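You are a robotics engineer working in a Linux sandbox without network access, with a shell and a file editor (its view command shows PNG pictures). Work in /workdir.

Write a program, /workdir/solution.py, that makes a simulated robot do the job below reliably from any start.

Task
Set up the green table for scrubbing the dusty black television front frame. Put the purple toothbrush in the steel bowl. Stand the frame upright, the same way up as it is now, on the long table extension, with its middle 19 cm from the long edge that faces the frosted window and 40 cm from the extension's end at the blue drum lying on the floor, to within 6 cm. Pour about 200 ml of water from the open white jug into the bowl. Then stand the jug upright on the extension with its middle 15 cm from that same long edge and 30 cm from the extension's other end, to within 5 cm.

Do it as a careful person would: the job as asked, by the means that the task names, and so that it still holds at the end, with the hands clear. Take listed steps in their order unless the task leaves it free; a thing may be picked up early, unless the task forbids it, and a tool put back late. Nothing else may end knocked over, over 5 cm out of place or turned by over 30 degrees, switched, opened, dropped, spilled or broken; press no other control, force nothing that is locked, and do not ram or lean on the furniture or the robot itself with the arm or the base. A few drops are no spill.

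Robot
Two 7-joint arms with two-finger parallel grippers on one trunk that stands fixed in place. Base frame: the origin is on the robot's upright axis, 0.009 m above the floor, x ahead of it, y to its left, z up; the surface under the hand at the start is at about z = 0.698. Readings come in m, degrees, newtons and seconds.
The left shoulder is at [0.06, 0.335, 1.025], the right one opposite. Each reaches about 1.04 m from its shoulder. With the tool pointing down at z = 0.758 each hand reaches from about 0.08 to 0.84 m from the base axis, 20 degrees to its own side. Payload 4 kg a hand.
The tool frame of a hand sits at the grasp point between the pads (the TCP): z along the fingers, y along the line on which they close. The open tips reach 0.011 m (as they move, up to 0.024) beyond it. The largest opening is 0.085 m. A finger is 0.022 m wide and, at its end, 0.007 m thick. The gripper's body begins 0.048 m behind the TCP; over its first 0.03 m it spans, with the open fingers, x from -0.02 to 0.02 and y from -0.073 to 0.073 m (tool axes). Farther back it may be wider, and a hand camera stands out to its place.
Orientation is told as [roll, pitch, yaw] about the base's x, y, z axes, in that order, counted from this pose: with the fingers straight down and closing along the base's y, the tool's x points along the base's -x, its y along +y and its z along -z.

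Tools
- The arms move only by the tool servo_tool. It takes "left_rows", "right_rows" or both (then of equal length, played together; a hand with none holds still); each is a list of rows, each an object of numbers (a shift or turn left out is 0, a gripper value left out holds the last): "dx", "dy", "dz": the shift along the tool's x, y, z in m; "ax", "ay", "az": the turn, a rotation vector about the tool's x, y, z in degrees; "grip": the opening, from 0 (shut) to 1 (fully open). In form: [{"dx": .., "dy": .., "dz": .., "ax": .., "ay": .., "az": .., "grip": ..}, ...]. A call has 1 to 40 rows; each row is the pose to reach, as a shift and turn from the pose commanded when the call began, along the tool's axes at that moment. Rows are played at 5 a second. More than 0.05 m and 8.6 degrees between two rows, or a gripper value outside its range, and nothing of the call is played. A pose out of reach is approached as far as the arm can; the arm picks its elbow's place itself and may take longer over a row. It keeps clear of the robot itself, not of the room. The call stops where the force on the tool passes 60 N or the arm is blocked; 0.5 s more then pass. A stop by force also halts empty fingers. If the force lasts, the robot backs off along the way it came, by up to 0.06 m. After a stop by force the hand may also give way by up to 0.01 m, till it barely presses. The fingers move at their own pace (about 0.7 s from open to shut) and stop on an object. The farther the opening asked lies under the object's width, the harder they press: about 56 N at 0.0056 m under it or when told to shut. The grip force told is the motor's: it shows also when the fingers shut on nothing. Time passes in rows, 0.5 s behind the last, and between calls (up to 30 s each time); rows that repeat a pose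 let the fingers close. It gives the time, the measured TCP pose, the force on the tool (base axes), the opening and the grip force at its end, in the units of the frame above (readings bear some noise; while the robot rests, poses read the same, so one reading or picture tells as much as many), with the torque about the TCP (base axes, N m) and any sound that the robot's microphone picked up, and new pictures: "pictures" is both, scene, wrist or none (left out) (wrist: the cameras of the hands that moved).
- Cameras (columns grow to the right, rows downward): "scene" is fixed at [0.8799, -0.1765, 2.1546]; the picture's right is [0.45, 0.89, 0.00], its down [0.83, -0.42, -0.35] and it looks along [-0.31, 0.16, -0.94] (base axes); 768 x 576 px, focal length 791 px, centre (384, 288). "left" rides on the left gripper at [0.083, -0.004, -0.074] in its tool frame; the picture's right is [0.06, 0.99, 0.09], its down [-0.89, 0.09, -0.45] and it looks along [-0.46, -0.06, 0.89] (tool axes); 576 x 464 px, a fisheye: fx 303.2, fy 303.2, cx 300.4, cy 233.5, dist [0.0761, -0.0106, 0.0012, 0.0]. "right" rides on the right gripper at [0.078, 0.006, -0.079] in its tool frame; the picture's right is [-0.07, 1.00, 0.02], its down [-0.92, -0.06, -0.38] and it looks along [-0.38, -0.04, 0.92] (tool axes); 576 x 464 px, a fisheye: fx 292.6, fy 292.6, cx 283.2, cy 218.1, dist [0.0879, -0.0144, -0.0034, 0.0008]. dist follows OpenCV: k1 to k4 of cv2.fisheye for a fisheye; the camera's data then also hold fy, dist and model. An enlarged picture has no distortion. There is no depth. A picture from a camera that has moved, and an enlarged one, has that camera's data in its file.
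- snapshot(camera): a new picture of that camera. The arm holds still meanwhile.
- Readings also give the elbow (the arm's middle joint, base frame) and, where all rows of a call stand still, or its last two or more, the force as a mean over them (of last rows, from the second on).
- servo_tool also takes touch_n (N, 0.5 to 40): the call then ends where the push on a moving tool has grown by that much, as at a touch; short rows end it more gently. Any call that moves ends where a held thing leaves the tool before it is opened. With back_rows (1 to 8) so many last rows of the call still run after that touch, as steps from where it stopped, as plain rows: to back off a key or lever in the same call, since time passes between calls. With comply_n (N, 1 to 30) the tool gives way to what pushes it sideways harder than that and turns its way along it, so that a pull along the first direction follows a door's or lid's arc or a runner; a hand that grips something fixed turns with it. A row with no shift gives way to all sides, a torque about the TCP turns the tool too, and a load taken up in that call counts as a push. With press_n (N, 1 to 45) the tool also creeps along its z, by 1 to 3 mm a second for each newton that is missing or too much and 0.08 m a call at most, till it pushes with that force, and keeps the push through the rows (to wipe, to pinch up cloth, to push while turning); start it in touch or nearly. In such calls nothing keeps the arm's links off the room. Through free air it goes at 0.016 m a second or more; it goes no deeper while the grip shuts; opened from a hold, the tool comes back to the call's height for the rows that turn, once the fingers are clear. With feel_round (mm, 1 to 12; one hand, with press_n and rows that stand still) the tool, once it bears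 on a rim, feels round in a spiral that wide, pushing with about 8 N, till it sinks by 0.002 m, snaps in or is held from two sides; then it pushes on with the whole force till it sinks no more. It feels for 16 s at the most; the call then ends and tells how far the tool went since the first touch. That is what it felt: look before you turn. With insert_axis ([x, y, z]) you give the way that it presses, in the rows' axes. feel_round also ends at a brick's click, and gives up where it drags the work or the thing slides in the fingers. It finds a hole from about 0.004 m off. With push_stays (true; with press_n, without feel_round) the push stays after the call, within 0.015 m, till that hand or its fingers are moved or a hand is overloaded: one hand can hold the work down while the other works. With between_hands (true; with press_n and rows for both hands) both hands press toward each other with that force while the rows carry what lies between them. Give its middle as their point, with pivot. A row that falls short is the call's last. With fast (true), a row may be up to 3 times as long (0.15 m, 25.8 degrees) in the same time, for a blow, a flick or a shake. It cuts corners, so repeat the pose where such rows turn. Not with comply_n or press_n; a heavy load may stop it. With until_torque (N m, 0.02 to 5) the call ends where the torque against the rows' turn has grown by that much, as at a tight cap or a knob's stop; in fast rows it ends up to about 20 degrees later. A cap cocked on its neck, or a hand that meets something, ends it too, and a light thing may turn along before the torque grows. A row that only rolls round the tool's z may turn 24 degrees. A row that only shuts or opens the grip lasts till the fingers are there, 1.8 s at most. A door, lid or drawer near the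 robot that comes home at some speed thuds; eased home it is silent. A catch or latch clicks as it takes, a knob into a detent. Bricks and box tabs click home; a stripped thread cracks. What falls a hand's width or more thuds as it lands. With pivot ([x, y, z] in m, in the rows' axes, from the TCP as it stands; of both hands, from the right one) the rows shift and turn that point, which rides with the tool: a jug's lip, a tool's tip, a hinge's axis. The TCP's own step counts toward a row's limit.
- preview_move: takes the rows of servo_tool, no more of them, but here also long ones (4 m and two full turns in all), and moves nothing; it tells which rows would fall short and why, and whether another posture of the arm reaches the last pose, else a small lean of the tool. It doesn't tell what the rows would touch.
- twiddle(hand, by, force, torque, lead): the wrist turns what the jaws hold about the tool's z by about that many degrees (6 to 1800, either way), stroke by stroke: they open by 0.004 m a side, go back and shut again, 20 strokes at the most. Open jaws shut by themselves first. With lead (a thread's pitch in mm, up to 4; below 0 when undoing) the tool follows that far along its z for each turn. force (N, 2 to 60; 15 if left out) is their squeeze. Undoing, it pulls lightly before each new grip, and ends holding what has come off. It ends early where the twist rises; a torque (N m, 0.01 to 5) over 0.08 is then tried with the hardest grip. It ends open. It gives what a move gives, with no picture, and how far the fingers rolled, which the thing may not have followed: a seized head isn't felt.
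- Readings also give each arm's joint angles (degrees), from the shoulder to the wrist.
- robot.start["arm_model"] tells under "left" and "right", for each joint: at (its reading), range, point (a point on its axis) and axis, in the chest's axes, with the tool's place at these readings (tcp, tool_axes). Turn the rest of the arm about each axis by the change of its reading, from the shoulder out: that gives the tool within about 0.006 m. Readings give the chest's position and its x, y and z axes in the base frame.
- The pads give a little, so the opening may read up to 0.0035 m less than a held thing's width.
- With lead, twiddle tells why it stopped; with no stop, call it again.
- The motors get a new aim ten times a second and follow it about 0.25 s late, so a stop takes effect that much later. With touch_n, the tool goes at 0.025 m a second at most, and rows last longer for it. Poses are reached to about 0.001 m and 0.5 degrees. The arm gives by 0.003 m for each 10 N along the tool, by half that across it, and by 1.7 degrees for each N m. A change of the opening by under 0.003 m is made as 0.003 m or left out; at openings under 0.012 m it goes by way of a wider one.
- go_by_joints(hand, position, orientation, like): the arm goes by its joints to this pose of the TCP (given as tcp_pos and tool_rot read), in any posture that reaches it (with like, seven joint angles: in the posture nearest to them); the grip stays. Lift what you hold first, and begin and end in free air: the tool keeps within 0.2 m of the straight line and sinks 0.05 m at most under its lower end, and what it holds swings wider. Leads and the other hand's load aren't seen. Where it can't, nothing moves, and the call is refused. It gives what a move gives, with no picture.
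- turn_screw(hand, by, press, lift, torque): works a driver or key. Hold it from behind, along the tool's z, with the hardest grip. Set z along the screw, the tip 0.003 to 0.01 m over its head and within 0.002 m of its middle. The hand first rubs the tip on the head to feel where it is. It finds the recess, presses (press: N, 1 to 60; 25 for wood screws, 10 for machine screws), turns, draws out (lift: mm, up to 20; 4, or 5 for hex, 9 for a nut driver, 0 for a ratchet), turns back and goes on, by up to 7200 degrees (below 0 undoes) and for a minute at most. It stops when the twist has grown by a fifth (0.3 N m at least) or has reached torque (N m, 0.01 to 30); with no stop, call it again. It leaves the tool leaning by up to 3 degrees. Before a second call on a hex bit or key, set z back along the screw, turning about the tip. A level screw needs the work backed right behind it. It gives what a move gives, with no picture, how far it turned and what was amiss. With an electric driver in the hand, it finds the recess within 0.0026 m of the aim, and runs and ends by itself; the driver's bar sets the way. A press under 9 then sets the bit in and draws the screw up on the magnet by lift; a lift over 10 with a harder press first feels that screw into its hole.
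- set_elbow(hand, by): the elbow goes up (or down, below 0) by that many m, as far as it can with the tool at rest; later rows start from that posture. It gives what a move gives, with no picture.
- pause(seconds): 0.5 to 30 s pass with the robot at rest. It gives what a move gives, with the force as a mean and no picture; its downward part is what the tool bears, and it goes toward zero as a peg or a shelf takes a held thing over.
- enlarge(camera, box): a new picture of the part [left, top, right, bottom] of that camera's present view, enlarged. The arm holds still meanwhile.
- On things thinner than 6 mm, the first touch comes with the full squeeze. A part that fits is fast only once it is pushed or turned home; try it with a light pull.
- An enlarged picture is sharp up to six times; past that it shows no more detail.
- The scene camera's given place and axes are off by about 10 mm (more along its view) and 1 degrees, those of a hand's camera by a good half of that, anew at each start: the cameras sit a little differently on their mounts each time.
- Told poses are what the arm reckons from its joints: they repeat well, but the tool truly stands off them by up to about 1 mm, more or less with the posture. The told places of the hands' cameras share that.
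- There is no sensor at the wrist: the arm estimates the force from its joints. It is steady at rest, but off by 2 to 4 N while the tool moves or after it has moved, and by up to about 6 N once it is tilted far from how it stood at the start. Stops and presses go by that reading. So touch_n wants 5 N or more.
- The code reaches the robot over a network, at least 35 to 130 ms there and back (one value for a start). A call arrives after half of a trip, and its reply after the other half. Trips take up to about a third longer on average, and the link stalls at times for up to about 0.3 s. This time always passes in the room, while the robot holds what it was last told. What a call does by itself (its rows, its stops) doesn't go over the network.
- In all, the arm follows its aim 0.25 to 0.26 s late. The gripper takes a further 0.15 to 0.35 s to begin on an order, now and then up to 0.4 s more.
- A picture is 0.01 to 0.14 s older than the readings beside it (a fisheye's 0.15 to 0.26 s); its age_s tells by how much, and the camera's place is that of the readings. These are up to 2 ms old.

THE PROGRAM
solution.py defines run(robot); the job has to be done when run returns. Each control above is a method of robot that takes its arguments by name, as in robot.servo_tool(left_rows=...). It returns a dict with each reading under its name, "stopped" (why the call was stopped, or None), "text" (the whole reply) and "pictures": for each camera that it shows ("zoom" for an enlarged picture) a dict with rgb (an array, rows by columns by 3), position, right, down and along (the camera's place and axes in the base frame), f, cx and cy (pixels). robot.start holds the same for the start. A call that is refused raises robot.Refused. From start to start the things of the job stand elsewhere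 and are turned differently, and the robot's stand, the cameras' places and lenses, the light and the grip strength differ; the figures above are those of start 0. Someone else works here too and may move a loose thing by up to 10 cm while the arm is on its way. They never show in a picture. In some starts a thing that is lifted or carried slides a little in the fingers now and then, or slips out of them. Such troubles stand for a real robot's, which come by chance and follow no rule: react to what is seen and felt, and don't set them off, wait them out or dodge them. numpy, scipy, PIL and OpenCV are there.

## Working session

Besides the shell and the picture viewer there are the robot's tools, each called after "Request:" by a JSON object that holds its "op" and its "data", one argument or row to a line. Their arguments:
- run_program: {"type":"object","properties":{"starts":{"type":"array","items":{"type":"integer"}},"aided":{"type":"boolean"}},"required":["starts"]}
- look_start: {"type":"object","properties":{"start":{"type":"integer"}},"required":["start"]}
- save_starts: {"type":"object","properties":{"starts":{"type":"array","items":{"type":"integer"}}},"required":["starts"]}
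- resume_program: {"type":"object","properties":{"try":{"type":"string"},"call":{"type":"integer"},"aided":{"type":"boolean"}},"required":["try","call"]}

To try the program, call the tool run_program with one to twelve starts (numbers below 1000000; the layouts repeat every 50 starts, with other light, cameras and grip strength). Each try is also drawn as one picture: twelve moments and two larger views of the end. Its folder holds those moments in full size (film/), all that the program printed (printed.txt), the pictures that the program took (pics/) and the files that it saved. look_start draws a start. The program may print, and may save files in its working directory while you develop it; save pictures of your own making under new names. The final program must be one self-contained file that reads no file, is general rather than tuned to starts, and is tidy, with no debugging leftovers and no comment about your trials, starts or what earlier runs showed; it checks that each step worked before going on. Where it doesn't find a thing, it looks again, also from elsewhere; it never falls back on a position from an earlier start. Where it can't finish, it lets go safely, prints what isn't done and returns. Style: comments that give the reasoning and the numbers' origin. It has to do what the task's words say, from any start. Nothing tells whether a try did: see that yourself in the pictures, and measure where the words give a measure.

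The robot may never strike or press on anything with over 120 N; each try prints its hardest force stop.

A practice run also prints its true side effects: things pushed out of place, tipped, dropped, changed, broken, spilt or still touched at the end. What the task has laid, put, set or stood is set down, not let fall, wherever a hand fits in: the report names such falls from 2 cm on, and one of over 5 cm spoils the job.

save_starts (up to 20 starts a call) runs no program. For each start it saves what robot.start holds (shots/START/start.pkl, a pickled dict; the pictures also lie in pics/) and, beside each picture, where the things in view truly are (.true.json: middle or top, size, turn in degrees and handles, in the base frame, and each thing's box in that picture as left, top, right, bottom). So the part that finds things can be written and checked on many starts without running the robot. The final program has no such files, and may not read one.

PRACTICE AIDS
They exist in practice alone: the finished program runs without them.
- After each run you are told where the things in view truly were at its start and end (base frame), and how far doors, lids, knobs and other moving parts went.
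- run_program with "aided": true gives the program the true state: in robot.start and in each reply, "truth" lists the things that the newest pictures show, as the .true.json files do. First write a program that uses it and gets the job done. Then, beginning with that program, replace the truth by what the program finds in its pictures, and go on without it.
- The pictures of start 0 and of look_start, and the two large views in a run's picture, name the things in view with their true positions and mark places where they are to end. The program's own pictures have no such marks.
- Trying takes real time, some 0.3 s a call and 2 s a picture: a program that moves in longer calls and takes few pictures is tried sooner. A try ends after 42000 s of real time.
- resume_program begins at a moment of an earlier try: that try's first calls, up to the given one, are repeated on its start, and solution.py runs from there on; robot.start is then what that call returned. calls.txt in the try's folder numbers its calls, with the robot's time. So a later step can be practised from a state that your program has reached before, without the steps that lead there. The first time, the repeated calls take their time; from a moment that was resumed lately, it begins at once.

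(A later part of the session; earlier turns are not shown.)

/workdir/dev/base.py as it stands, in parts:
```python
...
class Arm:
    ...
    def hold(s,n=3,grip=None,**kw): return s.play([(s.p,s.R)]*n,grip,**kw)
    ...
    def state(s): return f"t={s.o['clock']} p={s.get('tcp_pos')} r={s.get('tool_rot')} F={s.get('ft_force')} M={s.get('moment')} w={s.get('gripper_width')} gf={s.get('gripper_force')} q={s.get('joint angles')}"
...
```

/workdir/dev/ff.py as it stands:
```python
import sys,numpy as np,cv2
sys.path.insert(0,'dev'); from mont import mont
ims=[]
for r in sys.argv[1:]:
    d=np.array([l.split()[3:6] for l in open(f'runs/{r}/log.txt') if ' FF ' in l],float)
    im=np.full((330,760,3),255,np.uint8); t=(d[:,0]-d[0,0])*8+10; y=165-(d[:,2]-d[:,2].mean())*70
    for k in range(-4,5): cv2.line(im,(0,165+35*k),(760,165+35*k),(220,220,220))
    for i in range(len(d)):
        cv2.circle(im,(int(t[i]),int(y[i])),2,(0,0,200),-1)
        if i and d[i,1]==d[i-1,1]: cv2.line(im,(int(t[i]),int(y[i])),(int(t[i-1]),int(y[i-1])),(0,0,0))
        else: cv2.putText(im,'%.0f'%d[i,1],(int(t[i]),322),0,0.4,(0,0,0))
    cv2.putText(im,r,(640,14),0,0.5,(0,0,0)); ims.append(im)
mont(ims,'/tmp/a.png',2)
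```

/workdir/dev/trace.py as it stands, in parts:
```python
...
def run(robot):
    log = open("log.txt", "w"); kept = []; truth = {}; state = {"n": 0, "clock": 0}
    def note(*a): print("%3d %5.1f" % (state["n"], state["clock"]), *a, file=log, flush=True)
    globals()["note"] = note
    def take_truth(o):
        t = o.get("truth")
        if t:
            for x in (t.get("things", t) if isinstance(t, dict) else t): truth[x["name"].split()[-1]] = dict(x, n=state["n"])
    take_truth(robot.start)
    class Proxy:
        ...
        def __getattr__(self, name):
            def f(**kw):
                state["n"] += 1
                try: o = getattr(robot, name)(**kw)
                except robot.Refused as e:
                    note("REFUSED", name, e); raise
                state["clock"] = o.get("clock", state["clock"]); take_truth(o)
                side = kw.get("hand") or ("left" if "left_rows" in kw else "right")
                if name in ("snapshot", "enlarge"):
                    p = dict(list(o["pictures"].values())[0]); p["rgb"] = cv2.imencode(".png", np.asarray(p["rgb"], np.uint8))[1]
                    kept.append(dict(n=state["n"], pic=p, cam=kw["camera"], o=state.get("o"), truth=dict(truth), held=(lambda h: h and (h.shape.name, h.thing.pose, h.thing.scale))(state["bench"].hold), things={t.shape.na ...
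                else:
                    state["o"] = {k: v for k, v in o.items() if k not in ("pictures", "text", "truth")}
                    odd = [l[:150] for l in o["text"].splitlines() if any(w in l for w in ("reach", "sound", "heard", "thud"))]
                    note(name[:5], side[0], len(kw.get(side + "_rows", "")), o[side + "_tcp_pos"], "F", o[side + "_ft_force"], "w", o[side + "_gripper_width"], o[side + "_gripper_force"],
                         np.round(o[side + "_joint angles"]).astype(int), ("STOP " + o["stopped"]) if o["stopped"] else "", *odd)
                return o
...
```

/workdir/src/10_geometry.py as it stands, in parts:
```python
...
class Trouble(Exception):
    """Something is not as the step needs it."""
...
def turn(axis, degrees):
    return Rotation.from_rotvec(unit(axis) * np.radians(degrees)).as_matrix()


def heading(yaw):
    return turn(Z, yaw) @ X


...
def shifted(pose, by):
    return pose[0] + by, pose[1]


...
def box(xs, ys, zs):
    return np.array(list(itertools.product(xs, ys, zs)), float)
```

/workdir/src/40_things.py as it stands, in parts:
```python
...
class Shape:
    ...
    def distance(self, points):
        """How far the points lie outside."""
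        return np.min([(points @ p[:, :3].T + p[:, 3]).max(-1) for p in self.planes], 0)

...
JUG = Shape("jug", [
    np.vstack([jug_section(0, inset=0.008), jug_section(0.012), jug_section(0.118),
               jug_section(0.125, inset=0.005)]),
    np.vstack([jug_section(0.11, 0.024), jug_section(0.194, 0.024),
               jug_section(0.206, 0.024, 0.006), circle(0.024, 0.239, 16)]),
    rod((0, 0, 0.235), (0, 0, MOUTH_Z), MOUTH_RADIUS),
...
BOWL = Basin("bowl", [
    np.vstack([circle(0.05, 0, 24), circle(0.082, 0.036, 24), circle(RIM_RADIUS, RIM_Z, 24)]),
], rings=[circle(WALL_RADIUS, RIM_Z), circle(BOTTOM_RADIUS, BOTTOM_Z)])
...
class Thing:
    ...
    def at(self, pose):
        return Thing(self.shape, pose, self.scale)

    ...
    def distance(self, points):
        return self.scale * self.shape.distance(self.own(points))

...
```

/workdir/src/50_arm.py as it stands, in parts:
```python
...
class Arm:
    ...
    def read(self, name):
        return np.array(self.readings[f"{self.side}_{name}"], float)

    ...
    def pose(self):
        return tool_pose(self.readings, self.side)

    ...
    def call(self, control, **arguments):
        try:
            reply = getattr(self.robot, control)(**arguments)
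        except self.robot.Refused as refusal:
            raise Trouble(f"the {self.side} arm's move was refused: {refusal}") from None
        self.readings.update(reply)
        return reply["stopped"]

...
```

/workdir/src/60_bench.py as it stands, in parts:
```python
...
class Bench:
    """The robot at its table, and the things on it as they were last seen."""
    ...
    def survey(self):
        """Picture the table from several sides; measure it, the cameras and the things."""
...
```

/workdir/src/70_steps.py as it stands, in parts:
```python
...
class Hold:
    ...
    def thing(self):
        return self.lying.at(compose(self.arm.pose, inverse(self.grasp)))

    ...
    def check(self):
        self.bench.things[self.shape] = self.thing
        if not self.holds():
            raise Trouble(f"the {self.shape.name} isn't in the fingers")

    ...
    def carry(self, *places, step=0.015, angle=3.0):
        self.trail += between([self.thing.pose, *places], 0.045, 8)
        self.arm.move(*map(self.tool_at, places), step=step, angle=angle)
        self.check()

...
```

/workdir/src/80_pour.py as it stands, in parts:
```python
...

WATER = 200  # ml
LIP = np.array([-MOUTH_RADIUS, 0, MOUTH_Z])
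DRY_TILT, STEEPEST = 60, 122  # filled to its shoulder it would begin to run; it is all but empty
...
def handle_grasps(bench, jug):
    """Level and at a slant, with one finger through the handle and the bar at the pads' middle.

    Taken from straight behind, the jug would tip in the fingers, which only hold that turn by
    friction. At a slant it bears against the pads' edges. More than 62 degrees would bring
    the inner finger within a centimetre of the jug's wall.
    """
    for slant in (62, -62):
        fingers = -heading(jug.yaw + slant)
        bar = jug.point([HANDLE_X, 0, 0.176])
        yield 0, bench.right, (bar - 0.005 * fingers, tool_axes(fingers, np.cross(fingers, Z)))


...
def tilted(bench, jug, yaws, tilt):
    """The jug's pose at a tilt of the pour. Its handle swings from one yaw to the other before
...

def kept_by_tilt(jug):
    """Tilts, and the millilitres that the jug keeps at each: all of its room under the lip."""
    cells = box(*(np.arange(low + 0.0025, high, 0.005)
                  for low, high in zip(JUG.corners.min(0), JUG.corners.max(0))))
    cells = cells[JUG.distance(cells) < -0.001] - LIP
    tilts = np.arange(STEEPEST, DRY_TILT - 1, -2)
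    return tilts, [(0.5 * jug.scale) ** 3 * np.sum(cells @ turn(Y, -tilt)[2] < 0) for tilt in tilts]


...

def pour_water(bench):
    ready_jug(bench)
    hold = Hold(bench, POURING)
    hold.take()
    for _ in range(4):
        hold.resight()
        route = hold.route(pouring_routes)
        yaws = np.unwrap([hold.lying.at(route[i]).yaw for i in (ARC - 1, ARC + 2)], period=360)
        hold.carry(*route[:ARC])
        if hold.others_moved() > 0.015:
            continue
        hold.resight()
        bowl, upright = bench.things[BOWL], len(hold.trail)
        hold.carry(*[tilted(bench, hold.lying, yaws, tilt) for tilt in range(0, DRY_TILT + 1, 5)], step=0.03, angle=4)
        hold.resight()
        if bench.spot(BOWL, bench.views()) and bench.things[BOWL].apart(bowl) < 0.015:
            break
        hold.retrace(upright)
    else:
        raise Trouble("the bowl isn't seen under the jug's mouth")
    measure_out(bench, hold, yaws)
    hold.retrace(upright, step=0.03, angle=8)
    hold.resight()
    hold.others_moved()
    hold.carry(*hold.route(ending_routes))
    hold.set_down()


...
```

Request:
{"op": "run_program", "data": {
  "starts": [7,0,1,15],
  "aided": true
}}

```text
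start 7: the program ran to its end; ended at 296 s after 164 calls; force stops 0; side effects: none; picture: runs/015_start7/film.png
truly, at the start (base frame, m): purple toothbrush middle [0.803, 0.094, 0.719], turned 26.0 degrees; wash bowl middle [0.661, -0.099, 0.755], turned 8.0 degrees; television front frame middle [0.786, 0.315, 0.873], turned -69.0 degrees; table extension top [0.494, 0.009, 0.711], turned -88.0 degrees; water jug middle [0.397, -0.165, 0.843], turned -93.0 degrees
truly, at the end (base frame, m): purple toothbrush middle [0.638, -0.108, 0.771], turned 26.0 degrees; wash bowl middle [0.667, -0.095, 0.755], turned 7.0 degrees; television front frame middle [0.496, 0.235, 0.873], turned -58.0 degrees; table extension top [0.494, 0.009, 0.711], turned -88.0 degrees; water jug middle [0.472, -0.329, 0.843], turned -154.0 degrees
truly, parts that move: pliers handle turns from 0 (shut) to 32 (open) degrees: 0.1 at the start, 0.1 to 0.1 on the way, 0.1 at the end; television channel up key slides from 0 (shut) to 1 (open) mm: -0 at the start, -0 to -0 on the way, -0 at the end; television channel down key slides from 0 (shut) to 1 (open) mm: -0 at the start, -0 to -0 on the way, -0 at the end; television volume up key slides from 0 (shut) to 1 (open) mm: -0 at the start, -0 to -0 on the way, -0 at the end; television volume down key slides from 0 (shut) to 1 (open) mm: -0 at the start, -0 to -0 on the way, -0 at the end; television menu key slides from 0 (shut) to 1 (open) mm: -0 at the start, -0 to -0 on the way, -0 at the end; television power key slides from 0 (shut) to 1 (open) mm: -0 at the start, -0 to -0 on the way, -0 at the end
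solution.py:1086: UserWarning: Gimbal lock detected. Setting third angle to zero since it is not possible to uniquely determine all angles.
  bench.travel(self.arm, posture)
All is done; about 212 ml are in the bowl.

start 0: the program ran to its end; ended at 322 s after 182 calls; force stops 0; side effects: none; picture: runs/015_start0/film.png
truly, at the start (base frame, m): purple toothbrush middle [0.744, 0.042, 0.706], turned 26.0 degrees; wash bowl middle [0.596, -0.142, 0.743], turned 8.0 degrees; television front frame middle [0.726, 0.262, 0.86], turned -69.0 degrees; table extension top [0.436, -0.044, 0.698], turned -88.0 degrees; water jug middle [0.338, -0.213, 0.83], turned -47.0 degrees
truly, at the end (base frame, m): purple toothbrush middle [0.573, -0.154, 0.758], turned 26.0 degrees; wash bowl middle [0.601, -0.14, 0.743], turned 8.0 degrees; television front frame middle [0.43, 0.193, 0.86], turned -58.0 degrees; table extension top [0.436, -0.044, 0.698], turned -88.0 degrees; water jug middle [0.415, -0.379, 0.83], turned -155.0 degrees
truly, parts that move: pliers handle turns from 0 (shut) to 32 (open) degrees: 0.1 at the start, 0.1 to 0.1 on the way, 0.1 at the end; television channel up key slides from 0 (shut) to 1 (open) mm: -0 at the start, -0 to -0 on the way, -0 at the end; television channel down key slides from 0 (shut) to 1 (open) mm: -0 at the start, -0 to -0 on the way, -0 at the end; television volume up key slides from 0 (shut) to 1 (open) mm: -0 at the start, -0 to -0 on the way, -0 at the end; television volume down key slides from 0 (shut) to 1 (open) mm: -0 at the start, -0 to -0 on the way, -0 at the end; television menu key slides from 0 (shut) to 1 (open) mm: -0 at the start, -0 to -0 on the way, -0 at the end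; television power key slides from 0 (shut) to 1 (open) mm: -0 at the start, -0 to -0 on the way, -0 at the end
solution.py:1086: UserWarning: Gimbal lock detected. Setting third angle to zero since it is not possible to uniquely determine all angles.
  bench.travel(self.arm, posture)
All is done; about 206 ml are in the bowl.

start 1: the program ran to its end; ended at 303 s after 167 calls; force stops 0; side effects: none; picture: runs/015_start1/film.png
truly, at the start (base frame, m): purple toothbrush middle [0.756, 0.082, 0.723], turned 27.0 degrees; wash bowl middle [0.619, -0.139, 0.76], turned -87.0 degrees; television front frame middle [0.736, 0.306, 0.88], turned -69.0 degrees; table extension top [0.443, -0.008, 0.715], turned -87.0 degrees; water jug middle [0.401, -0.155, 0.849], turned 5.0 degrees
truly, at the end (base frame, m): purple toothbrush middle [0.603, -0.165, 0.776], turned 57.0 degrees; wash bowl middle [0.621, -0.138, 0.76], turned -87.0 degrees; television front frame middle [0.432, 0.236, 0.88], turned -58.0 degrees; table extension top [0.443, -0.008, 0.715], turned -87.0 degrees; water jug middle [0.422, -0.355, 0.849], turned -160.0 degrees
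truly, parts that move: pliers handle turns from 0 (shut) to 32 (open) degrees: 0.1 at the start, 0.1 to 0.1 on the way, 0.1 at the end; television channel up key slides from 0 (shut) to 2 (open) mm: -0 at the start, -0 to -0 on the way, -0 at the end; television channel down key slides from 0 (shut) to 2 (open) mm: -0 at the start, -0 to -0 on the way, -0 at the end; television volume up key slides from 0 (shut) to 2 (open) mm: -0 at the start, -0 to -0 on the way, -0 at the end; television volume down key slides from 0 (shut) to 2 (open) mm: -0 at the start, -0 to -0 on the way, -0 at the end; television menu key slides from 0 (shut) to 2 (open) mm: -0 at the start, -0 to -0 on the way, -0 at the end; television power key slides from 0 (shut) to 2 (open) mm: -0 at the start, -0 to -0 on the way, -0 at the end
solution.py:1086: UserWarning: Gimbal lock detected. Setting third angle to zero since it is not possible to uniquely determine all angles.
  bench.travel(self.arm, posture)
All is done; about 201 ml are in the bowl.

start 15: the program ran to its end; ended at 312 s after 176 calls; force stops 0; side effects: none; picture: runs/015_start15/film.png
truly, at the start (base frame, m): purple toothbrush middle [0.75, -0.048, 0.731], turned 18.0 degrees; wash bowl middle [0.519, -0.211, 0.768], turned -94.0 degrees; television front frame middle [0.763, 0.176, 0.887], turned -77.0 degrees; table extension top [0.427, -0.09, 0.723], turned -96.0 degrees; water jug middle [0.294, -0.145, 0.857], turned -5.0 degrees
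truly, at the end (base frame, m): purple toothbrush middle [0.493, -0.22, 0.783], turned 17.0 degrees; wash bowl middle [0.523, -0.21, 0.768], turned -93.0 degrees; television front frame middle [0.454, 0.15, 0.887], turned -65.0 degrees; table extension top [0.427, -0.09, 0.723], turned -96.0 degrees; water jug middle [0.354, -0.432, 0.857], turned -170.0 degrees
truly, parts that move: pliers handle turns from 0 (shut) to 32 (open) degrees: 0.1 at the start, 0.1 to 0.1 on the way, 0.1 at the end; television channel up key slides from 0 (shut) to 2 (open) mm: -0 at the start, -0 to -0 on the way, -0 at the end; television channel down key slides from 0 (shut) to 2 (open) mm: -0 at the start, -0 to -0 on the way, -0 at the end; television volume up key slides from 0 (shut) to 2 (open) mm: -0 at the start, -0 to -0 on the way, -0 at the end; television volume down key slides from 0 (shut) to 2 (open) mm: -0 at the start, -0 to -0 on the way, -0 at the end; television menu key slides from 0 (shut) to 2 (open) mm: -0 at the start, -0 to -0 on the way, -0 at the end
solution.py:1086: UserWarning: Gimbal lock detected. Setting third angle to zero since it is not possible to uniquely determine all angles.
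  bench.travel(self.arm, posture)
All is done; about 205 ml are in the bowl.
```

```bash
cd /workdir
for s in 7 0 1 15; do echo == $s; grep -e RESIGHT -e TROUBLE -e REAL -e 'SPOT.*False' -e REFUSED -e 'sound' runs/015_start$s/log.txt | sed 's/  */ /g; s/ (n[0-9]*)//g' | cut -c1-170; done; rm -f /tmp/a.png; python3 dev/ff.py 015_start{7,0,1,15}
```

```text
== 7
 39 89.4 SPOT jug False m0.25 [ 0.3965 -0.1651] -93.5 s0.984 err [-1. -0. 1.] yaw -0.5 tilt 0/0 0.5s
112 218.5 RESIGHT 0.52 was err [0. 0. 2.] yaw -1.0 tilt 1/0 now err [-1. 2. 0.] yaw -0.9 tilt 1/1
116 222.9 RESIGHT 0.49 was err [-0. 2. 0.] yaw -1.0 tilt 0/0 now err [-1. -1. -0.] yaw -0.2 tilt 0/2
120 230.5 RESIGHT 0.43 was err [-1. -2. 1.] yaw -0.1 tilt 61/60 now err [-1. 0. 3.] yaw -0.7 tilt 61/62
153 273.9 RESIGHT 0.47 was err [-4. -1. 1.] yaw -1.0 tilt 1/1 now err [-1. -1. 0.] yaw 0.5 tilt 1/2
164 295.6 REAL 2604 s, cpu 57 s
== 0
113 229.0 RESIGHT 0.43 was err [-0. 1. -2.] yaw 0.4 tilt 1/0 now err [-0. -0. -2.] yaw 0.9 tilt 1/0
117 232.9 RESIGHT 0.45 was err [-0. -0. -2.] yaw 0.2 tilt 0/0 now err [ 0. -0. -2.] yaw -1.1 tilt 0/0
121 240.4 RESIGHT 0.47 was err [-2. -1. -1.] yaw -0.0 tilt 60/59 now err [-3. 0. -2.] yaw 0.0 tilt 60/61
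172 300.5 RESIGHT 0.45 was err [ 0. 1. -2.] yaw 0.6 tilt 1/0 now err [-0. 0. -2.] yaw -0.3 tilt 1/1
182 321.7 REAL 2646 s, cpu 56 s
== 1
108 220.1 RESIGHT 0.44 was err [-0. -0. 2.] yaw -0.4 tilt 1/0 now err [ 2. -0. 6.] yaw -0.2 tilt 1/0
112 224.2 RESIGHT 0.53 was err [ 2. -1. 7.] yaw -0.0 tilt 0/0 now err [-0. -0. 2.] yaw -0.3 tilt 0/0
116 231.6 RESIGHT 0.44 was err [1. 1. 0.] yaw -0.4 tilt 60/59 now err [0. 1. 3.] yaw -0.2 tilt 60/61
157 281.7 RESIGHT 0.49 was err [-5. -2. -2.] yaw 5.1 tilt 8/1 now err [1. 0. 1.] yaw 1.3 tilt 8/8
167 302.4 REAL 2129 s, cpu 57 s
== 15
 37 86.2 SPOT jug False m0.25 [ 0.2943 -0.1455] -5.6 s1.006 err [ 0. -1. 0.] yaw -0.6 tilt 0/0 0.6s
109 222.0 RESIGHT 0.47 was err [-0. 0. 1.] yaw -0.3 tilt 0/0 now err [ 1. -0. 1.] yaw -0.1 tilt 0/0
113 226.5 RESIGHT 0.49 was err [ 0. -0. -0.] yaw -0.0 tilt 1/0 now err [2. 2. 2.] yaw -0.5 tilt 1/1
117 233.6 RESIGHT 0.47 was err [8. 5. 1.] yaw 0.6 tilt 59/60 now err [ 1. 1. -1.] yaw -0.0 tilt 59/58
166 291.6 RESIGHT 0.52 was err [0. 0. 1.] yaw 0.0 tilt 1/0 now err [1. 1. 2.] yaw -0.2 tilt 1/0
176 311.7 REAL 2766 s, cpu 57 s
```

View /tmp/a.png

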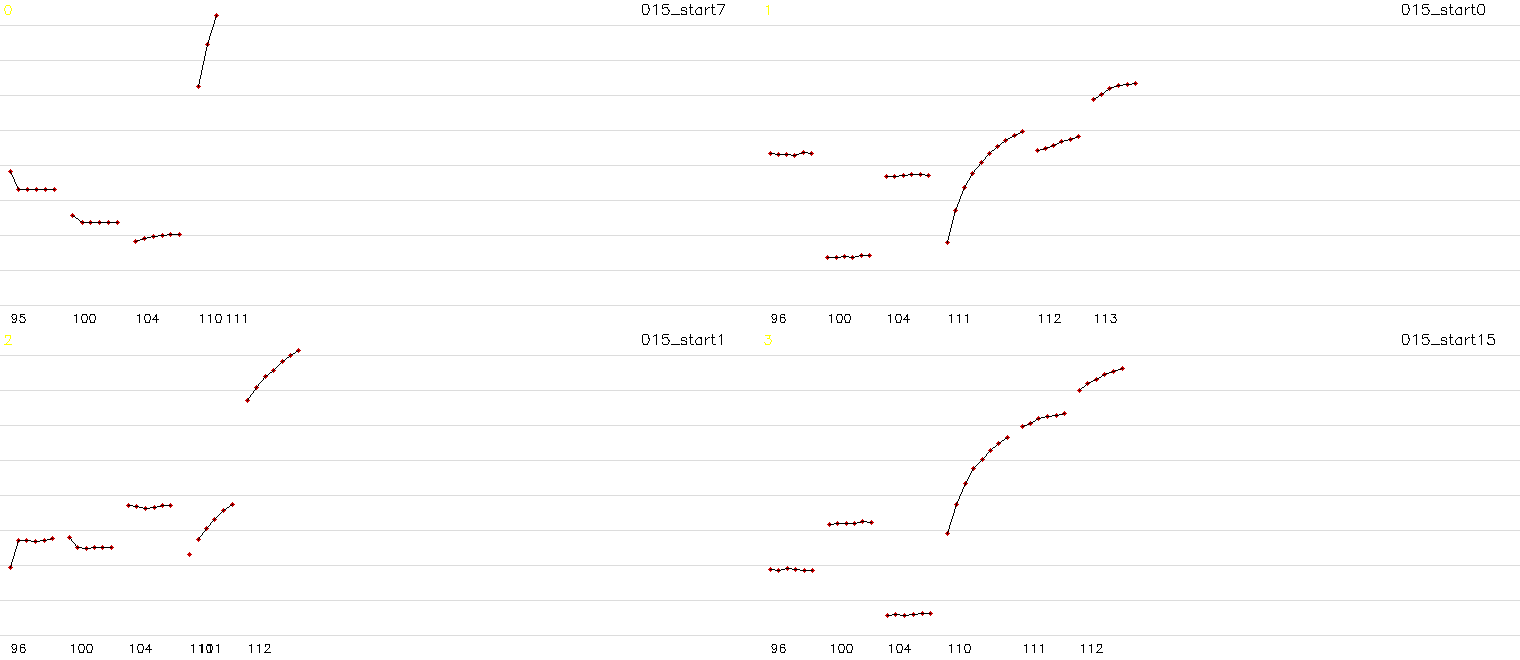

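```bash
cd /workdir && cat > dev/flow.py <<'E'
import numpy as np,sys
from scipy.optimize import least_squares
np.set_printoptions(linewidth=250,suppress=True,precision=1)
def rests(r):
    d=np.array([l.split()[3:7] for l in open(f'/workdir/runs/{r}/log.txt') if ' FF ' in l],float)
    for s in np.unique(d[:,3]):
        e=d[d[:,3]==s]; yield e[0,1],s,e[:,0]-0.25-s,(e[:,2]-e[0,2])/0.00981
if __name__=='__main__':
  for r in sys.argv[1:]:
    print(r)
    for tilt,s,t,v in rests(r):
        if v[-1]-v[1]<4: continue
        out=[]
        for name,f in (('exp',lambda x,t:x[0]*(1-np.exp(-t/x[1]))),('1.5',lambda x,t:x[0]*(1-1/(1+t/x[1]/2)**2)),('2',lambda x,t:x[0]*(1-1/(1+t/x[1])))):
            R=least_squares(lambda x:f(x,t)-x[2]-v,[100,5,0]); out.append('%s E%.0f tau%.1f before%.0f rms%.1f'%(name,*R.x,np.sqrt(np.mean(R.fun**2))))
        print('  ',tilt,'t0 %.2f dt %.2f'%(t[0],np.diff(t).mean()),v.round().astype(int),'\n       ',' | '.join(out))
E
python3 dev/flow.py 015_start{7,0,1,15}; grep -v -e ' FF' -e pause runs/015_start1/log.txt | awk '$1>=112 && $1<=160' | sed 's/  */ /g' | cut -c1-150
```

```text
015_start7
   104.0 t0 1.25 dt 1.10 [0 4 6 8 9 9] 
        exp E18 tau2.3 before8 rms0.2 | 1.5 E22 tau1.8 before10 rms0.3 | 2 E27 tau1.4 before12 rms0.3
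   110.0 t0 1.25 dt 1.10 [  0  61 104 134 154 171] 
        exp E306 tau3.2 before100 rms0.7 | 1.5 E369 tau3.1 before115 rms0.5 | 2 E431 tau3.0 before127 rms0.7
015_start0
   111.0 t0 1.25 dt 1.04 [  0  47  80 101 116 129 140 149 156 162] 
        exp E239 tau3.6 before67 rms2.3 | 1.5 E286 tau3.1 before86 rms1.2 | 2 E333 tau2.8 before102 rms0.7
   112.0 t0 1.15 dt 1.04 [ 0  3  8 13 16 20] 
        exp E230 tau53.0 before5 rms0.6 | 1.5 E343 tau79.2 before5 rms0.6 | 2 E457 tau105.5 before5 rms0.6
   113.0 t0 1.25 dt 1.04 [ 0  7 16 20 21 23] 
        exp E47 tau2.3 before20 rms1.0 | 1.5 E56 tau2.0 before24 rms1.1 | 2 E66 tau1.8 before28 rms1.2
015_start1
   110.0 t0 1.15 dt 1.08 [ 0 22 39 52 64 73] 
        exp E142 tau5.3 before28 rms0.4 | 1.5 E179 tau6.1 before29 rms0.4 | 2 E215 tau7.1 before30 rms0.3
   112.0 t0 1.15 dt 1.07 [ 0 19 36 45 57 66 73] 
        exp E135 tau6.0 before23 rms0.8 | 1.5 E170 tau7.0 before25 rms0.7 | 2 E205 tau8.1 before25 rms0.7
015_start15
   110.0 t0 1.15 dt 1.07 [  0  42  72  94 107 120 130 139] 
        exp E215 tau3.6 before58 rms1.2 | 1.5 E257 tau3.5 before68 rms0.9 | 2 E299 tau3.4 before75 rms0.9
   111.0 t0 1.15 dt 1.06 [ 0  5 12 14 16 19] 
        exp E34 tau3.6 before10 rms0.9 | 1.5 E42 tau3.8 before11 rms0.9 | 2 E49 tau4.1 before11 rms0.9
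   112.0 t0 1.25 dt 1.06 [ 0 10 17 23 29 33] 
        exp E61 tau4.4 before15 rms0.3 | 1.5 E76 tau4.8 before16 rms0.3 | 2 E90 tau5.3 before17 rms0.3
112 224.2 SPOT bowl True m0.62 [ 0.6204 -0.1379] 0.0 s1.002 err [-1. 0. 2.] yaw 0.0 tilt 0/0 (n112) 0.3s
112 224.2 SPOT television frame True m0.43 [0.4325 0.2345] -57.0 s0.991 err [ 1. -1. 1.] yaw 1.0 tilt 0/0 (n112) 1.0s
112 224.2 RESIGHT 0.53 was err [ 2. -1. 7.] yaw -0.0 tilt 0/0 (n112) now err [-0. -0. 2.] yaw -0.3 tilt 0/0 (n112)
113 231.6 servo r 25 [0.4531, -0.1706, 1.0002] F [2.4, -2.0, -10.0] w 0.024 57.8 [-62 57 -74 115 -20 39 46] 
116 231.6 RESIGHT 0.44 was err [1. 1. 0.] yaw -0.4 tilt 60/59 (n116) now err [0. 1. 3.] yaw -0.2 tilt 60/61 (n116)
116 231.6 SPOT bowl True m0.56 [ 0.6203 -0.1381] 0.0 s0.997 err [-1. -0. 2.] yaw 0.0 tilt 0/0 (n116) 0.2s
117 236.2 servo r 15 [0.5238, -0.1583, 0.9981] F [1.9, -1.6, -10.9] w 0.024 57.9 [-38 55 -55 84 -20 69 12] 
124 243.5 servo r 2 [0.5323, -0.156, 0.9982] F [4.1, 0.7, -11.3] w 0.0243 58.0 [-36 56 -53 80 -20 72 8] 
131 250.9 servo r 2 [0.5406, -0.155, 0.9966] F [0.1, -0.6, -9.7] w 0.0243 57.8 [-33 58 -51 76 -20 76 4] 
138 258.6 servo r 3 [0.5537, -0.1527, 0.9935] F [2.9, -1.9, -10.5] w 0.0243 57.7 [-30 60 -49 69 -20 81 -2] 
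144 265.0 POURED 182.0305808810724 101.80811342169444
145 265.9 servo r 1 [0.5573, -0.1527, 0.9929] F [2.8, -1.4, -8.1] w 0.024 57.8 [-29 61 -48 67 -20 83 -4] 
151 272.2 POURED 172.40148306582236 195.04723809380863
152 273.3 POURED 166.12517081562567 200.50212510554368
153 278.1 servo r 21 [0.4634, -0.1684, 0.9989] F [3.1, -0.7, -9.6] w 0.024 57.4 [-59 55 -71 111 -20 43 42] 
154 281.7 servo r 15 [0.352, -0.267, 0.9127] F [3.3, -1.0, -10.0] w 0.024 57.7 [-87 101 -75 117 11 54 100] 
157 281.7 RESIGHT 0.49 was err [-5. -2. -2.] yaw 5.1 tilt 8/1 (n157) now err [1. 0. 1.] yaw 1.3 tilt 8/8 (n157)
157 281.7 SPOT bowl True m0.60 [ 0.6204 -0.1379] 0.0 s1.002 err [-1. 0. 2.] yaw 0.0 tilt 0/0 (n157) 0.1s
157 281.7 SPOT television frame True m0.41 [0.4323 0.2348] -57.0 s0.993 err [ 0. -1. 1.] yaw 1.0 tilt 0/0 (n157) 0.8s
157 281.7 WAY 0.03 right [-87. 101. -75. 117. 11. 54. 100.]
158 286.7 servo r 15 [0.354, -0.3823, 0.9185] F [0.9, -0.6, -9.0] w 0.024 57.7 [-92 92 -78 103 10 74 100] 
159 291.1 servo r 29 [0.3542, -0.3829, 0.8937] F [2.7, -0.6, -5.2] w 0.024 57.6 [-92 95 -76 102 12 74 103] STOP stopped in row 19 (right hand): the fo
160 292.8 servo r 3 [0.3546, -0.382, 0.8938] F [0.8, -1.2, -0.8] w 0.0481 0.0 [-92 95 -76 102 12 74 103] 
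scipy/optimize/_lsq/trf.py:527: RuntimeWarning: overflow encountered in dot
  cost_new = 0.5 * np.dot(f_new, f_new)
/workdir/dev/flow.py:14: RuntimeWarning: overflow encountered in exp
  for name,f in (('exp',lambda x,t:x[0]*(1-np.exp(-t/x[1]))),('1.5',lambda x,t:x[0]*(1-1/(1+t/x[1]/2)**2)),('2',lambda x,t:x[0]*(1-1/(1+t/x[1])))):
```

```bash
cd /workdir && python3 - <<'E'
s=open('src/80_pour.py').read()
a=s.index('def kept_by_tilt('); b=s.index('def pour_water(')
s=s[:a]+'''def first_tilt(jug, volume):
    """The steepest tilt at which so many millilitres still fit into the jug under its lip."""
    cells = box(*(np.arange(low + 0.0025, high, 0.005)
                  for low, high in zip(JUG.corners.min(0), JUG.corners.max(0))))
    cells = cells[JUG.distance(cells) < -0.001] - LIP
    return max((tilt for tilt in range(DRY_TILT, STEEPEST)
                if (0.5 * jug.scale) ** 3 * np.sum(cells @ turn(Y, -tilt)[2] < 0) > volume),
               default=DRY_TILT)


def run_off(curve, seconds):
    """Water that stands over the lip runs off ever more slowly: curve = (ml in all, seconds)."""
    return curve[0] * (1 - np.exp(-np.asarray(seconds) / curve[1]))


def fit_run_off(times, weights):
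    """The curve that fits the changes between the readings, which are good to 2 ml. Its time
    is about 4 s. The median and the loss pass over a jump from the arm's settling."""
    def misfit(curve):
        return np.r_[np.diff(run_off(curve, times) - weights) / 2, curve[1] - 4]

    guess = np.median(np.diff(weights) / np.diff(run_off((1, 4), times)))
    return least_squares(misfit, (guess, 4), loss="cauchy", bounds=((-np.inf, 2.5), (np.inf, 7))).x


def let_run(bench, hold):
    """Hold the jug still and count what runs out, until it is enough or clearly won't be.
    Gives the millilitres that would yet run out at this tilt.

    Each move shifts the force reading by about 1 N, which is 100 ml. So only changes at rest
    count, and the fitted curve fills in the moments of moving.
    """
    # The last row was half done 0.6 s before the reply, and the arm is 0.25 s late.
    since = bench.readings["clock"] - 0.35
    before, times, weights = bench.poured, [], []
    while True:
        hold.arm.call("pause", seconds=0.5)
        hold.check()
        times.append(bench.readings["clock"] - 0.25 - since)
        weights.append(hold.arm.read("mean force")[2] / NEWTONS_PER_ML)
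        note("FF", bench.readings["clock"], np.degrees(np.arccos(hold.thing.pose[1][2, 2])).round(), hold.arm.read("mean force")[2], since)
        if len(times) in (3, 4) and np.ptp(weights[-3:]) < 3:
            return 0
        if len(times) >= 6:
            curve = fit_run_off(times, weights)
            gone = max(0, run_off(curve, times[-1] + 0.7))  # by then the next move has taken effect
            bench.poured = before + gone
            note("POURED", curve, bench.poured)
            if bench.poured > WATER - 3 or before + curve[0] < WATER + 5 or times[-1] > 15:
                return max(0, curve[0] - gone)


def measure_out(bench, hold, yaws):
    """Tilt on in steps. A degree lets out up to 55 ml, so even the step that passes the onset
    unawares can't pour too much; after it the steps aim a little over what is still wanted."""
    # The jug holds less than it weighs; 100 ml more allow for the error of weighing.
    volume = (hold.empty_force - hold.arm.read("ft_force"))[2] / NEWTONS_PER_ML + 100
    tilt, further = DRY_TILT, first_tilt(hold.thing, volume) - DRY_TILT
    while bench.poured < WATER - 12:
        if tilt + further > STEEPEST:
            raise Trouble("no more water runs from the jug")
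        rows = np.linspace(tilt, tilt + further, int(further / 2.6) + 2)[1:]
        hold.carry(*[tilted(bench, hold.lying, yaws, row) for row in rows], step=0.03, angle=5)
        tilt += further
        to_come = let_run(bench, hold)
        further = np.clip((1.15 * (WATER - bench.poured) - to_come) / 55, 0.4, 2.5)


'''+s[b:]
s=s.replace("WATER = 200  # ml\n","WATER, NEWTONS_PER_ML = 200, 0.00981\n")
s=s.replace("        fingers = -heading(jug.yaw + slant)\n","        fingers = turn(Z, jug.yaw + slant) @ turn(Y, -2) @ -X  # dead level has no one roll and yaw\n")
open('src/80_pour.py','w').write(s)
s=open('dev/trace.py').read()
s=s.replace('''                state["n"] += 1
''','''                state["n"] += 1; t_call = _time.time()
''').replace('''                state["clock"] = o.get("clock", state["clock"]); take_truth(o)''','''                print(state["n"], name, "%.2f %.1f" % (o.get("clock", state["clock"]) - state["clock"], _time.time() - t_call), file=times, flush=True)
                state["clock"] = o.get("clock", state["clock"]); take_truth(o)''').replace('''log = open("log.txt", "w");''','''log = open("log.txt", "w"); times = open("times.txt", "w");''')
open('dev/trace.py','w').write(s)
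E
cat > dev/x_spill.py <<'E'


def run(robot):
    bench = Bench(robot); bench.survey()
    bowl = bench.things[BOWL]; bench.things[BOWL] = bowl.at(shifted(bowl.pose, np.array([-0.02, -0.19, 0])))
    real = bench.spot
    bench.spot = lambda shape, views, anywhere=False: shape is BOWL or real(shape, views, anywhere)
    pour_water(bench)
    print("estimate", bench.poured)
E
./b dev/x_spill.py
```

```text
1636 solution.py
```

Request:
{"op": "run_program", "data": {
  "starts": [11,19,24,26],
  "aided": true
}}

```text
start 11: the program ran to its end; ended at 190 s after 109 calls; force stops 0; side effects: spilled 159 ml or g; water jug is still touched; something was spilt; picture: runs/016_start11/film.png
truly, at the start (base frame, m): purple toothbrush middle [0.761, 0.128, 0.713], turned 29.0 degrees; wash bowl middle [0.624, -0.065, 0.75], turned -85.0 degrees; television front frame middle [0.731, 0.346, 0.867], turned -66.0 degrees; table extension top [0.458, 0.027, 0.706], turned -85.0 degrees; water jug middle [0.373, -0.13, 0.837], turned 78.0 degrees
truly, at the end (base frame, m): purple toothbrush middle [0.761, 0.128, 0.713], turned 29.0 degrees; wash bowl middle [0.624, -0.065, 0.75], turned -85.0 degrees; television front frame middle [0.731, 0.346, 0.867], turned -66.0 degrees; table extension top [0.458, 0.027, 0.706], turned -85.0 degrees; water jug middle [0.398, -0.353, 0.861], turned -154.0 degrees
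Traceback (most recent call last):
  File "solution.py", line 1633, in run
    try: _run(Proxy())
         ~~~~^^^^^^^^^
  File "solution.py", line 1575, in run
    pour_water(bench)
    ~~~~~~~~~~^^^^^^^
  File "solution.py", line 1510, in pour_water
    hold.carry(*hold.route(ending_routes))
                ~~~~~~~~~~^^^^^^^^^^^^^^^
  File "solution.py", line 1152, in route
    raise Trouble(f"there is no clear way to carry the {self.shape.name}")
<run_path>.Trouble: there is no clear way to carry the jug

start 19: the program ran to its end; ended at 195 s after 115 calls; force stops 0; side effects: spilled 185 ml or g; water jug is still touched; something was spilt; picture: runs/016_start19/film.png
truly, at the start (base frame, m): purple toothbrush middle [0.776, 0.088, 0.724], turned 30.0 degrees; wash bowl middle [0.628, -0.125, 0.761], turned 22.0 degrees; television front frame middle [0.743, 0.31, 0.881], turned -65.0 degrees; table extension top [0.469, -0.02, 0.716], turned -84.0 degrees; water jug middle [0.398, -0.142, 0.85], turned -88.0 degrees
truly, at the end (base frame, m): purple toothbrush middle [0.776, 0.088, 0.724], turned 30.0 degrees; wash bowl middle [0.628, -0.125, 0.761], turned 22.0 degrees; television front frame middle [0.743, 0.31, 0.881], turned -65.0 degrees; table extension top [0.469, -0.02, 0.716], turned -84.0 degrees; water jug middle [0.398, -0.416, 0.865], turned -152.0 degrees
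Traceback (most recent call last):
  File "solution.py", line 1633, in run
    try: _run(Proxy())
         ~~~~^^^^^^^^^
  File "solution.py", line 1575, in run
    pour_water(bench)
    ~~~~~~~~~~^^^^^^^
  File "solution.py", line 1510, in pour_water
    hold.carry(*hold.route(ending_routes))
                ~~~~~~~~~~^^^^^^^^^^^^^^^
  File "solution.py", line 1152, in route
    raise Trouble(f"there is no clear way to carry the {self.shape.name}")
<run_path>.Trouble: there is no clear way to carry the jug

start 24: the program ran to its end; ended at 95 s after 41 calls; force stops 0; side effects: the hand isn't clear of water jug; picture: runs/016_start24/film.png
truly, at the start (base frame, m): purple toothbrush middle [0.783, 0.082, 0.741], turned 28.0 degrees; wash bowl middle [0.628, -0.129, 0.779], turned -177.0 degrees; television front frame middle [0.755, 0.309, 0.901], turned -67.0 degrees; table extension top [0.467, -0.019, 0.733], turned -85.0 degrees; water jug middle [0.417, -0.248, 0.87], turned -82.0 degrees
truly, at the end (base frame, m): purple toothbrush middle [0.783, 0.082, 0.741], turned 28.0 degrees; wash bowl middle [0.628, -0.129, 0.779], turned -177.0 degrees; television front frame middle [0.755, 0.309, 0.901], turned -67.0 degrees; table extension top [0.467, -0.019, 0.733], turned -85.0 degrees; water jug middle [0.417, -0.248, 0.87], turned -83.0 degrees
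(bench)
    ~~~~~~~~~~^^^^^^^
  File "solution.py", line 1487, in pour_water
    ready_jug(bench)
    ~~~~~~~~~^^^^^^^
  File "solution.py", line 1415, in ready_jug
    shift_jug(bench, [best])
    ~~~~~~~~~^^^^^^^^^^^^^^^
  File "solution.py", line 1360, in shift_jug
    hold.take()
    ~~~~~~~~~^^
  File "solution.py", line 1129, in take
    self.carry(shifted(self.thing.pose, CARRY * Z), step=0.005)
    ~~~~~~~~~~^^^^^^^^^^^^^^^^^^^^^^^^^^^^^^^^^^^^^^^^^^^^^^^^^
  File "solution.py", line 1157, in carry
    self.arm.move(*map(self.tool_at, places), step=step, angle=angle)
    ~~~~~~~~~~~~~^^^^^^^^^^^^^^^^^^^^^^^^^^^^^^^^^^^^^^^^^^^^^^^^^^^^
  File "solution.py", line 801, in move
    raise Trouble(f"the {self.side} arm stopped: {stopped}")
<run_path>.Trouble: the right arm stopped: stopped in row 6 (right hand): the held thing left the tool; the commanded pose is now the measured one

start 26: the program ran to its end; ended at 207 s after 117 calls; force stops 0; side effects: spilled 7 ml or g; something was spilt; picture: runs/016_start26/film.png
truly, at the start (base frame, m): purple toothbrush middle [0.757, 0.058, 0.705], turned 25.0 degrees; wash bowl middle [0.648, -0.142, 0.741], turned -81.0 degrees; television front frame middle [0.745, 0.279, 0.859], turned -71.0 degrees; table extension top [0.447, -0.019, 0.697], turned -89.0 degrees; water jug middle [0.418, -0.131, 0.829], turned 96.0 degrees
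truly, at the end (base frame, m): purple toothbrush middle [0.757, 0.058, 0.705], turned 25.0 degrees; wash bowl middle [0.648, -0.142, 0.741], turned -81.0 degrees; television front frame middle [0.745, 0.279, 0.859], turned -71.0 degrees; table extension top [0.447, -0.019, 0.697], turned -89.0 degrees; water jug middle [0.416, -0.354, 0.829], turned -171.0 degrees
estimate 209.42844687321028
```

```bash
cd /workdir; python3 dev/flow.py 016_start{11,19,26} 2>/dev/null | cut -c1-110; for s in 11 19 26; do grep POURED runs/016_start$s/log.txt | cut -c1-60 | paste -s; done; ./lg 016_start24 34 50; for s in 11 26; do awk '{n[$2]++; t[$2]+=$4; s[$2]+=$3} END {for (k in n) print k, n[k], s[k], t[k]}' runs/016_start$s/times.txt; done; awk '{printf "%s:%s %s/%s  ", $1, substr($2,1,2), $3, $4}' runs/016_start26/times.txt | cut -c500-
```

```text
016_start11
   105.0 t0 1.20 dt 1.08 [ 0  4  7  9 14 16] 
        exp E157 tau47.6 before4 rms0.6 | 1.5 E229 tau69.3 before4 rms0.6 | 2 E301 tau91.1 before4 rms0.6
   107.0 t0 1.20 dt 1.10 [ 0 20 34 45 54 63] 
        exp E117 tau4.9 before25 rms0.8 | 1.5 E145 tau5.5 before27 rms0.7 | 2 E173 tau6.1 before28 rms0.7
   108.0 t0 1.20 dt 1.08 [ 0  8 17 23 28 33] 
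        exp E67 tau6.0 before13 rms0.5 | 1.5 E86 tau7.2 before13 rms0.5 | 2 E105 tau8.5 before13 rms0.5
   108.0 t0 1.20 dt 1.10 [ 0  6  9 14 16 20] 
        exp E46 tau8.0 before6 rms0.6 | 1.5 E60 tau10.0 before6 rms0.6 | 2 E74 tau12.0 before6 rms0.6
016_start19
   108.0 t0 1.20 dt 1.12 [ 0 10 18 24 30 34] 
        exp E63 tau5.0 before13 rms0.1 | 1.5 E79 tau5.7 before14 rms0.1 | 2 E94 tau6.4 before15 rms0.1
   110.0 t0 1.20 dt 1.12 [ 0 20 34 43 56 64] 
        exp E134 tau6.7 before21 rms1.2 | 1.5 E171 tau8.1 before22 rms1.2 | 2 E208 tau9.5 before23 rms1.1
   111.0 t0 1.20 dt 1.12 [  0  32  87 100 110 118] 
        exp E222 tau2.6 before85 rms7.1 | 1.5 E266 tau2.5 before97 rms7.5 | 2 E309 tau2.4 before107 rms7.7
016_start26
   106.0 t0 1.20 dt 1.04 [ 0  7 15 19 21 24] 
        exp E45 tau3.1 before15 rms0.6 | 1.5 E54 tau3.0 before17 rms0.7 | 2 E63 tau3.1 before18 rms0.7
   108.0 t0 1.10 dt 1.06 [ 0 20 37 49 55 63] 
        exp E111 tau3.6 before30 rms0.8 | 1.5 E135 tau3.8 before33 rms0.8 | 2 E159 tau4.0 before35 rms0.9
   109.0 t0 1.10 dt 1.06 [ 0 15 24 33 38 44] 
        exp E77 tau4.0 before18 rms0.7 | 1.5 E94 tau4.3 before20 rms0.6 | 2 E111 tau4.7 before21 rms0.6
 76 151.7 POURED [26.8113  3.9102] 22.770907304379204	 83 159.0 POURED [24.6448  4.0997] 43.26213932121845	 90 166.5 POURED [113.4016   4.1467] 137.62693672825694	 97 173.8 POURED [59.1702  4.3018] 185.9549217443418	104 181.2 POURED [34.2804  4.0969] 214.6041683994071
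 76 148.8 POURED [-19.04     3.8384] 0.0	 96 170.4 POURED [59.6338  4.1983] 49.64202260252144	103 178.1 POURED [107.2502   4.2031] 138.88478793661707	110 185.8 POURED [154.6149   3.1233] 279.4919705029449
 75 151.9 POURED [-1.7102  4.0056] 0.0	 82 159.3 POURED [12.5633  3.9807] 10.555748961323296	 94 171.7 POURED [45.2957  3.9541] 48.33122014246777	101 179.0 POURED [115.0879   4.0644] 143.35700366639782	108 186.2 POURED [78.9774  3.9195] 209.42844687321028
 34 85.7 servo r 3 [0.4171, -0.248, 1.0918] F [-2.3, 0.0, -0.6] w 0.0853 0.0 
 37 85.7 SPOT jug True m0.49 [ 0.4166 -0.2477] -82.8 s1.025 err [-0. 0. -1.] yaw -0.8 tilt 0/0 0.5s
 37 85.7 SPOT frame True m0.48 [0.7559 0.3095] -66.7 s1.015 err [ 1. 1. -1.] yaw 0.3 tilt 0/0 0.8s
 38 88.7 servo r 3 [0.4171, -0.248, 1.0917] F [-2.3, 0.1, -0.7] w 0.0853 0.2 
 39 90.5 servo r 6 [0.4172, -0.2474, 1.0023] F [-0.9, 0.0, 0.8] w 0.0853 0.0 
 40 92.7 servo r 3 [0.4166, -0.2479, 1.0025] F [-0.8, -2.9, 0.8] w 0.0423 82.9 
 41 94.8 servo r 6 [0.417, -0.2477, 1.0275] F [-0.5, 0.6, -0.3] w 0.0 34.9 STOP stopped in row 6 (right hand): the held thing left the tool; the commanded pose is now the
 41 94.8 TROUBLE the right arm stopped: stopped in row 6 (right hand): the held thing left the tool; the commanded pose is now the measured one
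 41 94.8 REAL 161 s, cpu 31 s
snapshot 30 0 59.8
go_by_joints 24 89.8 53.2
pause 30 32.8 1639.3
servo_tool 25 66.8 449.5
snapshot 30 0 64.6
go_by_joints 23 90.5 56.4
pause 34 36 2312.1
servo_tool 30 80.6 1760.3
/2.0  33:go 1.90/1.7  34:se 1.20/1.0  35:sn 0.00/0.9  36:sn 0.00/0.7  37:sn 0.00/0.6  38:se 2.80/2.1  39:se 2.00/1.7  40:se 2.40/2.8  41:se 1.80/2.7  42:se 7.00/10.5  43:se 4.10/6.1  44:se 1.80/1.8  45:se 1.80/1.9  46:go 1.50/1.3  47:go 1.90/1.7  48:go 1.90/1.8  49:go 1.90/2.0  50:se 1.10/1.0  51:sn 0.00/0.7  52:sn 0.00/0.8  53:sn 0.00/0.6  54:se 3.50/2.6  55:se 1.70/1.6  56:se 1.80/1.9  57:se 1.80/2.8  58:sn 0.00/1.0  59:sn 0.00/1.0  60:sn 0.00/0.8  61:se 6.30/9.8  62:sn 0.00/0.9  63:sn 0.00/0.8  64:sn 0.00/0.7  65:se 7.20/9.6  66:sn 0.00/1.1  67:sn 0.00/1.1  68:sn 0.00/1.0  69:se 4.40/44.2  70:pa 1.00/41.2  71:pa 1.10/36.8  72:pa 1.00/38.2  73:pa 1.10/42.4  74:pa 1.10/50.0  75:pa 1.00/47.0  76:se 0.90/36.6  77:pa 1.10/49.1  78:pa 1.00/27.3  79:pa 1.10/2.1  80:pa 1.10/1.7  81:pa 1.00/1.8  82:pa 1.20/3.0  83:se 0.90/31.0  84:pa 1.10/47.8  85:pa 1.10/25.1  86:pa 1.00/2.1  87:pa 1.10/1.9  88:se 0.90/31.0  89:pa 1.10/59.8  90:pa 1.00/70.4  91:pa 1.10/82.0  92:pa 1.00/87.0  93:pa 1.10/88.7  94:pa 1.00/93.6  95:se 1.00/85.0  96:pa 1.00/116.4  97:pa 1.10/124.1  98:pa 1.00/122.8  99:pa 1.10/123.0  100:pa 1.00/119.5  101:pa 1.10/116.3  102:se 0.90/100.1  103:pa 1.00/122.1  104:pa 1.10/120.6  105:pa 1.10/115.8  106:pa 1.00/111.0  107:pa 1.10/109.4  108:pa 1.00/112.1  109:se 4.80/372.9  110:se 3.10/195.0  111:sn 0.00/7.5  112:sn 0.00/7.3  113:sn 0.00/8.3  114:se 4.80/293.0  115:se 4.50/278.6  116:se 1.70/108.6  117:se 2.00/122.3  
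```

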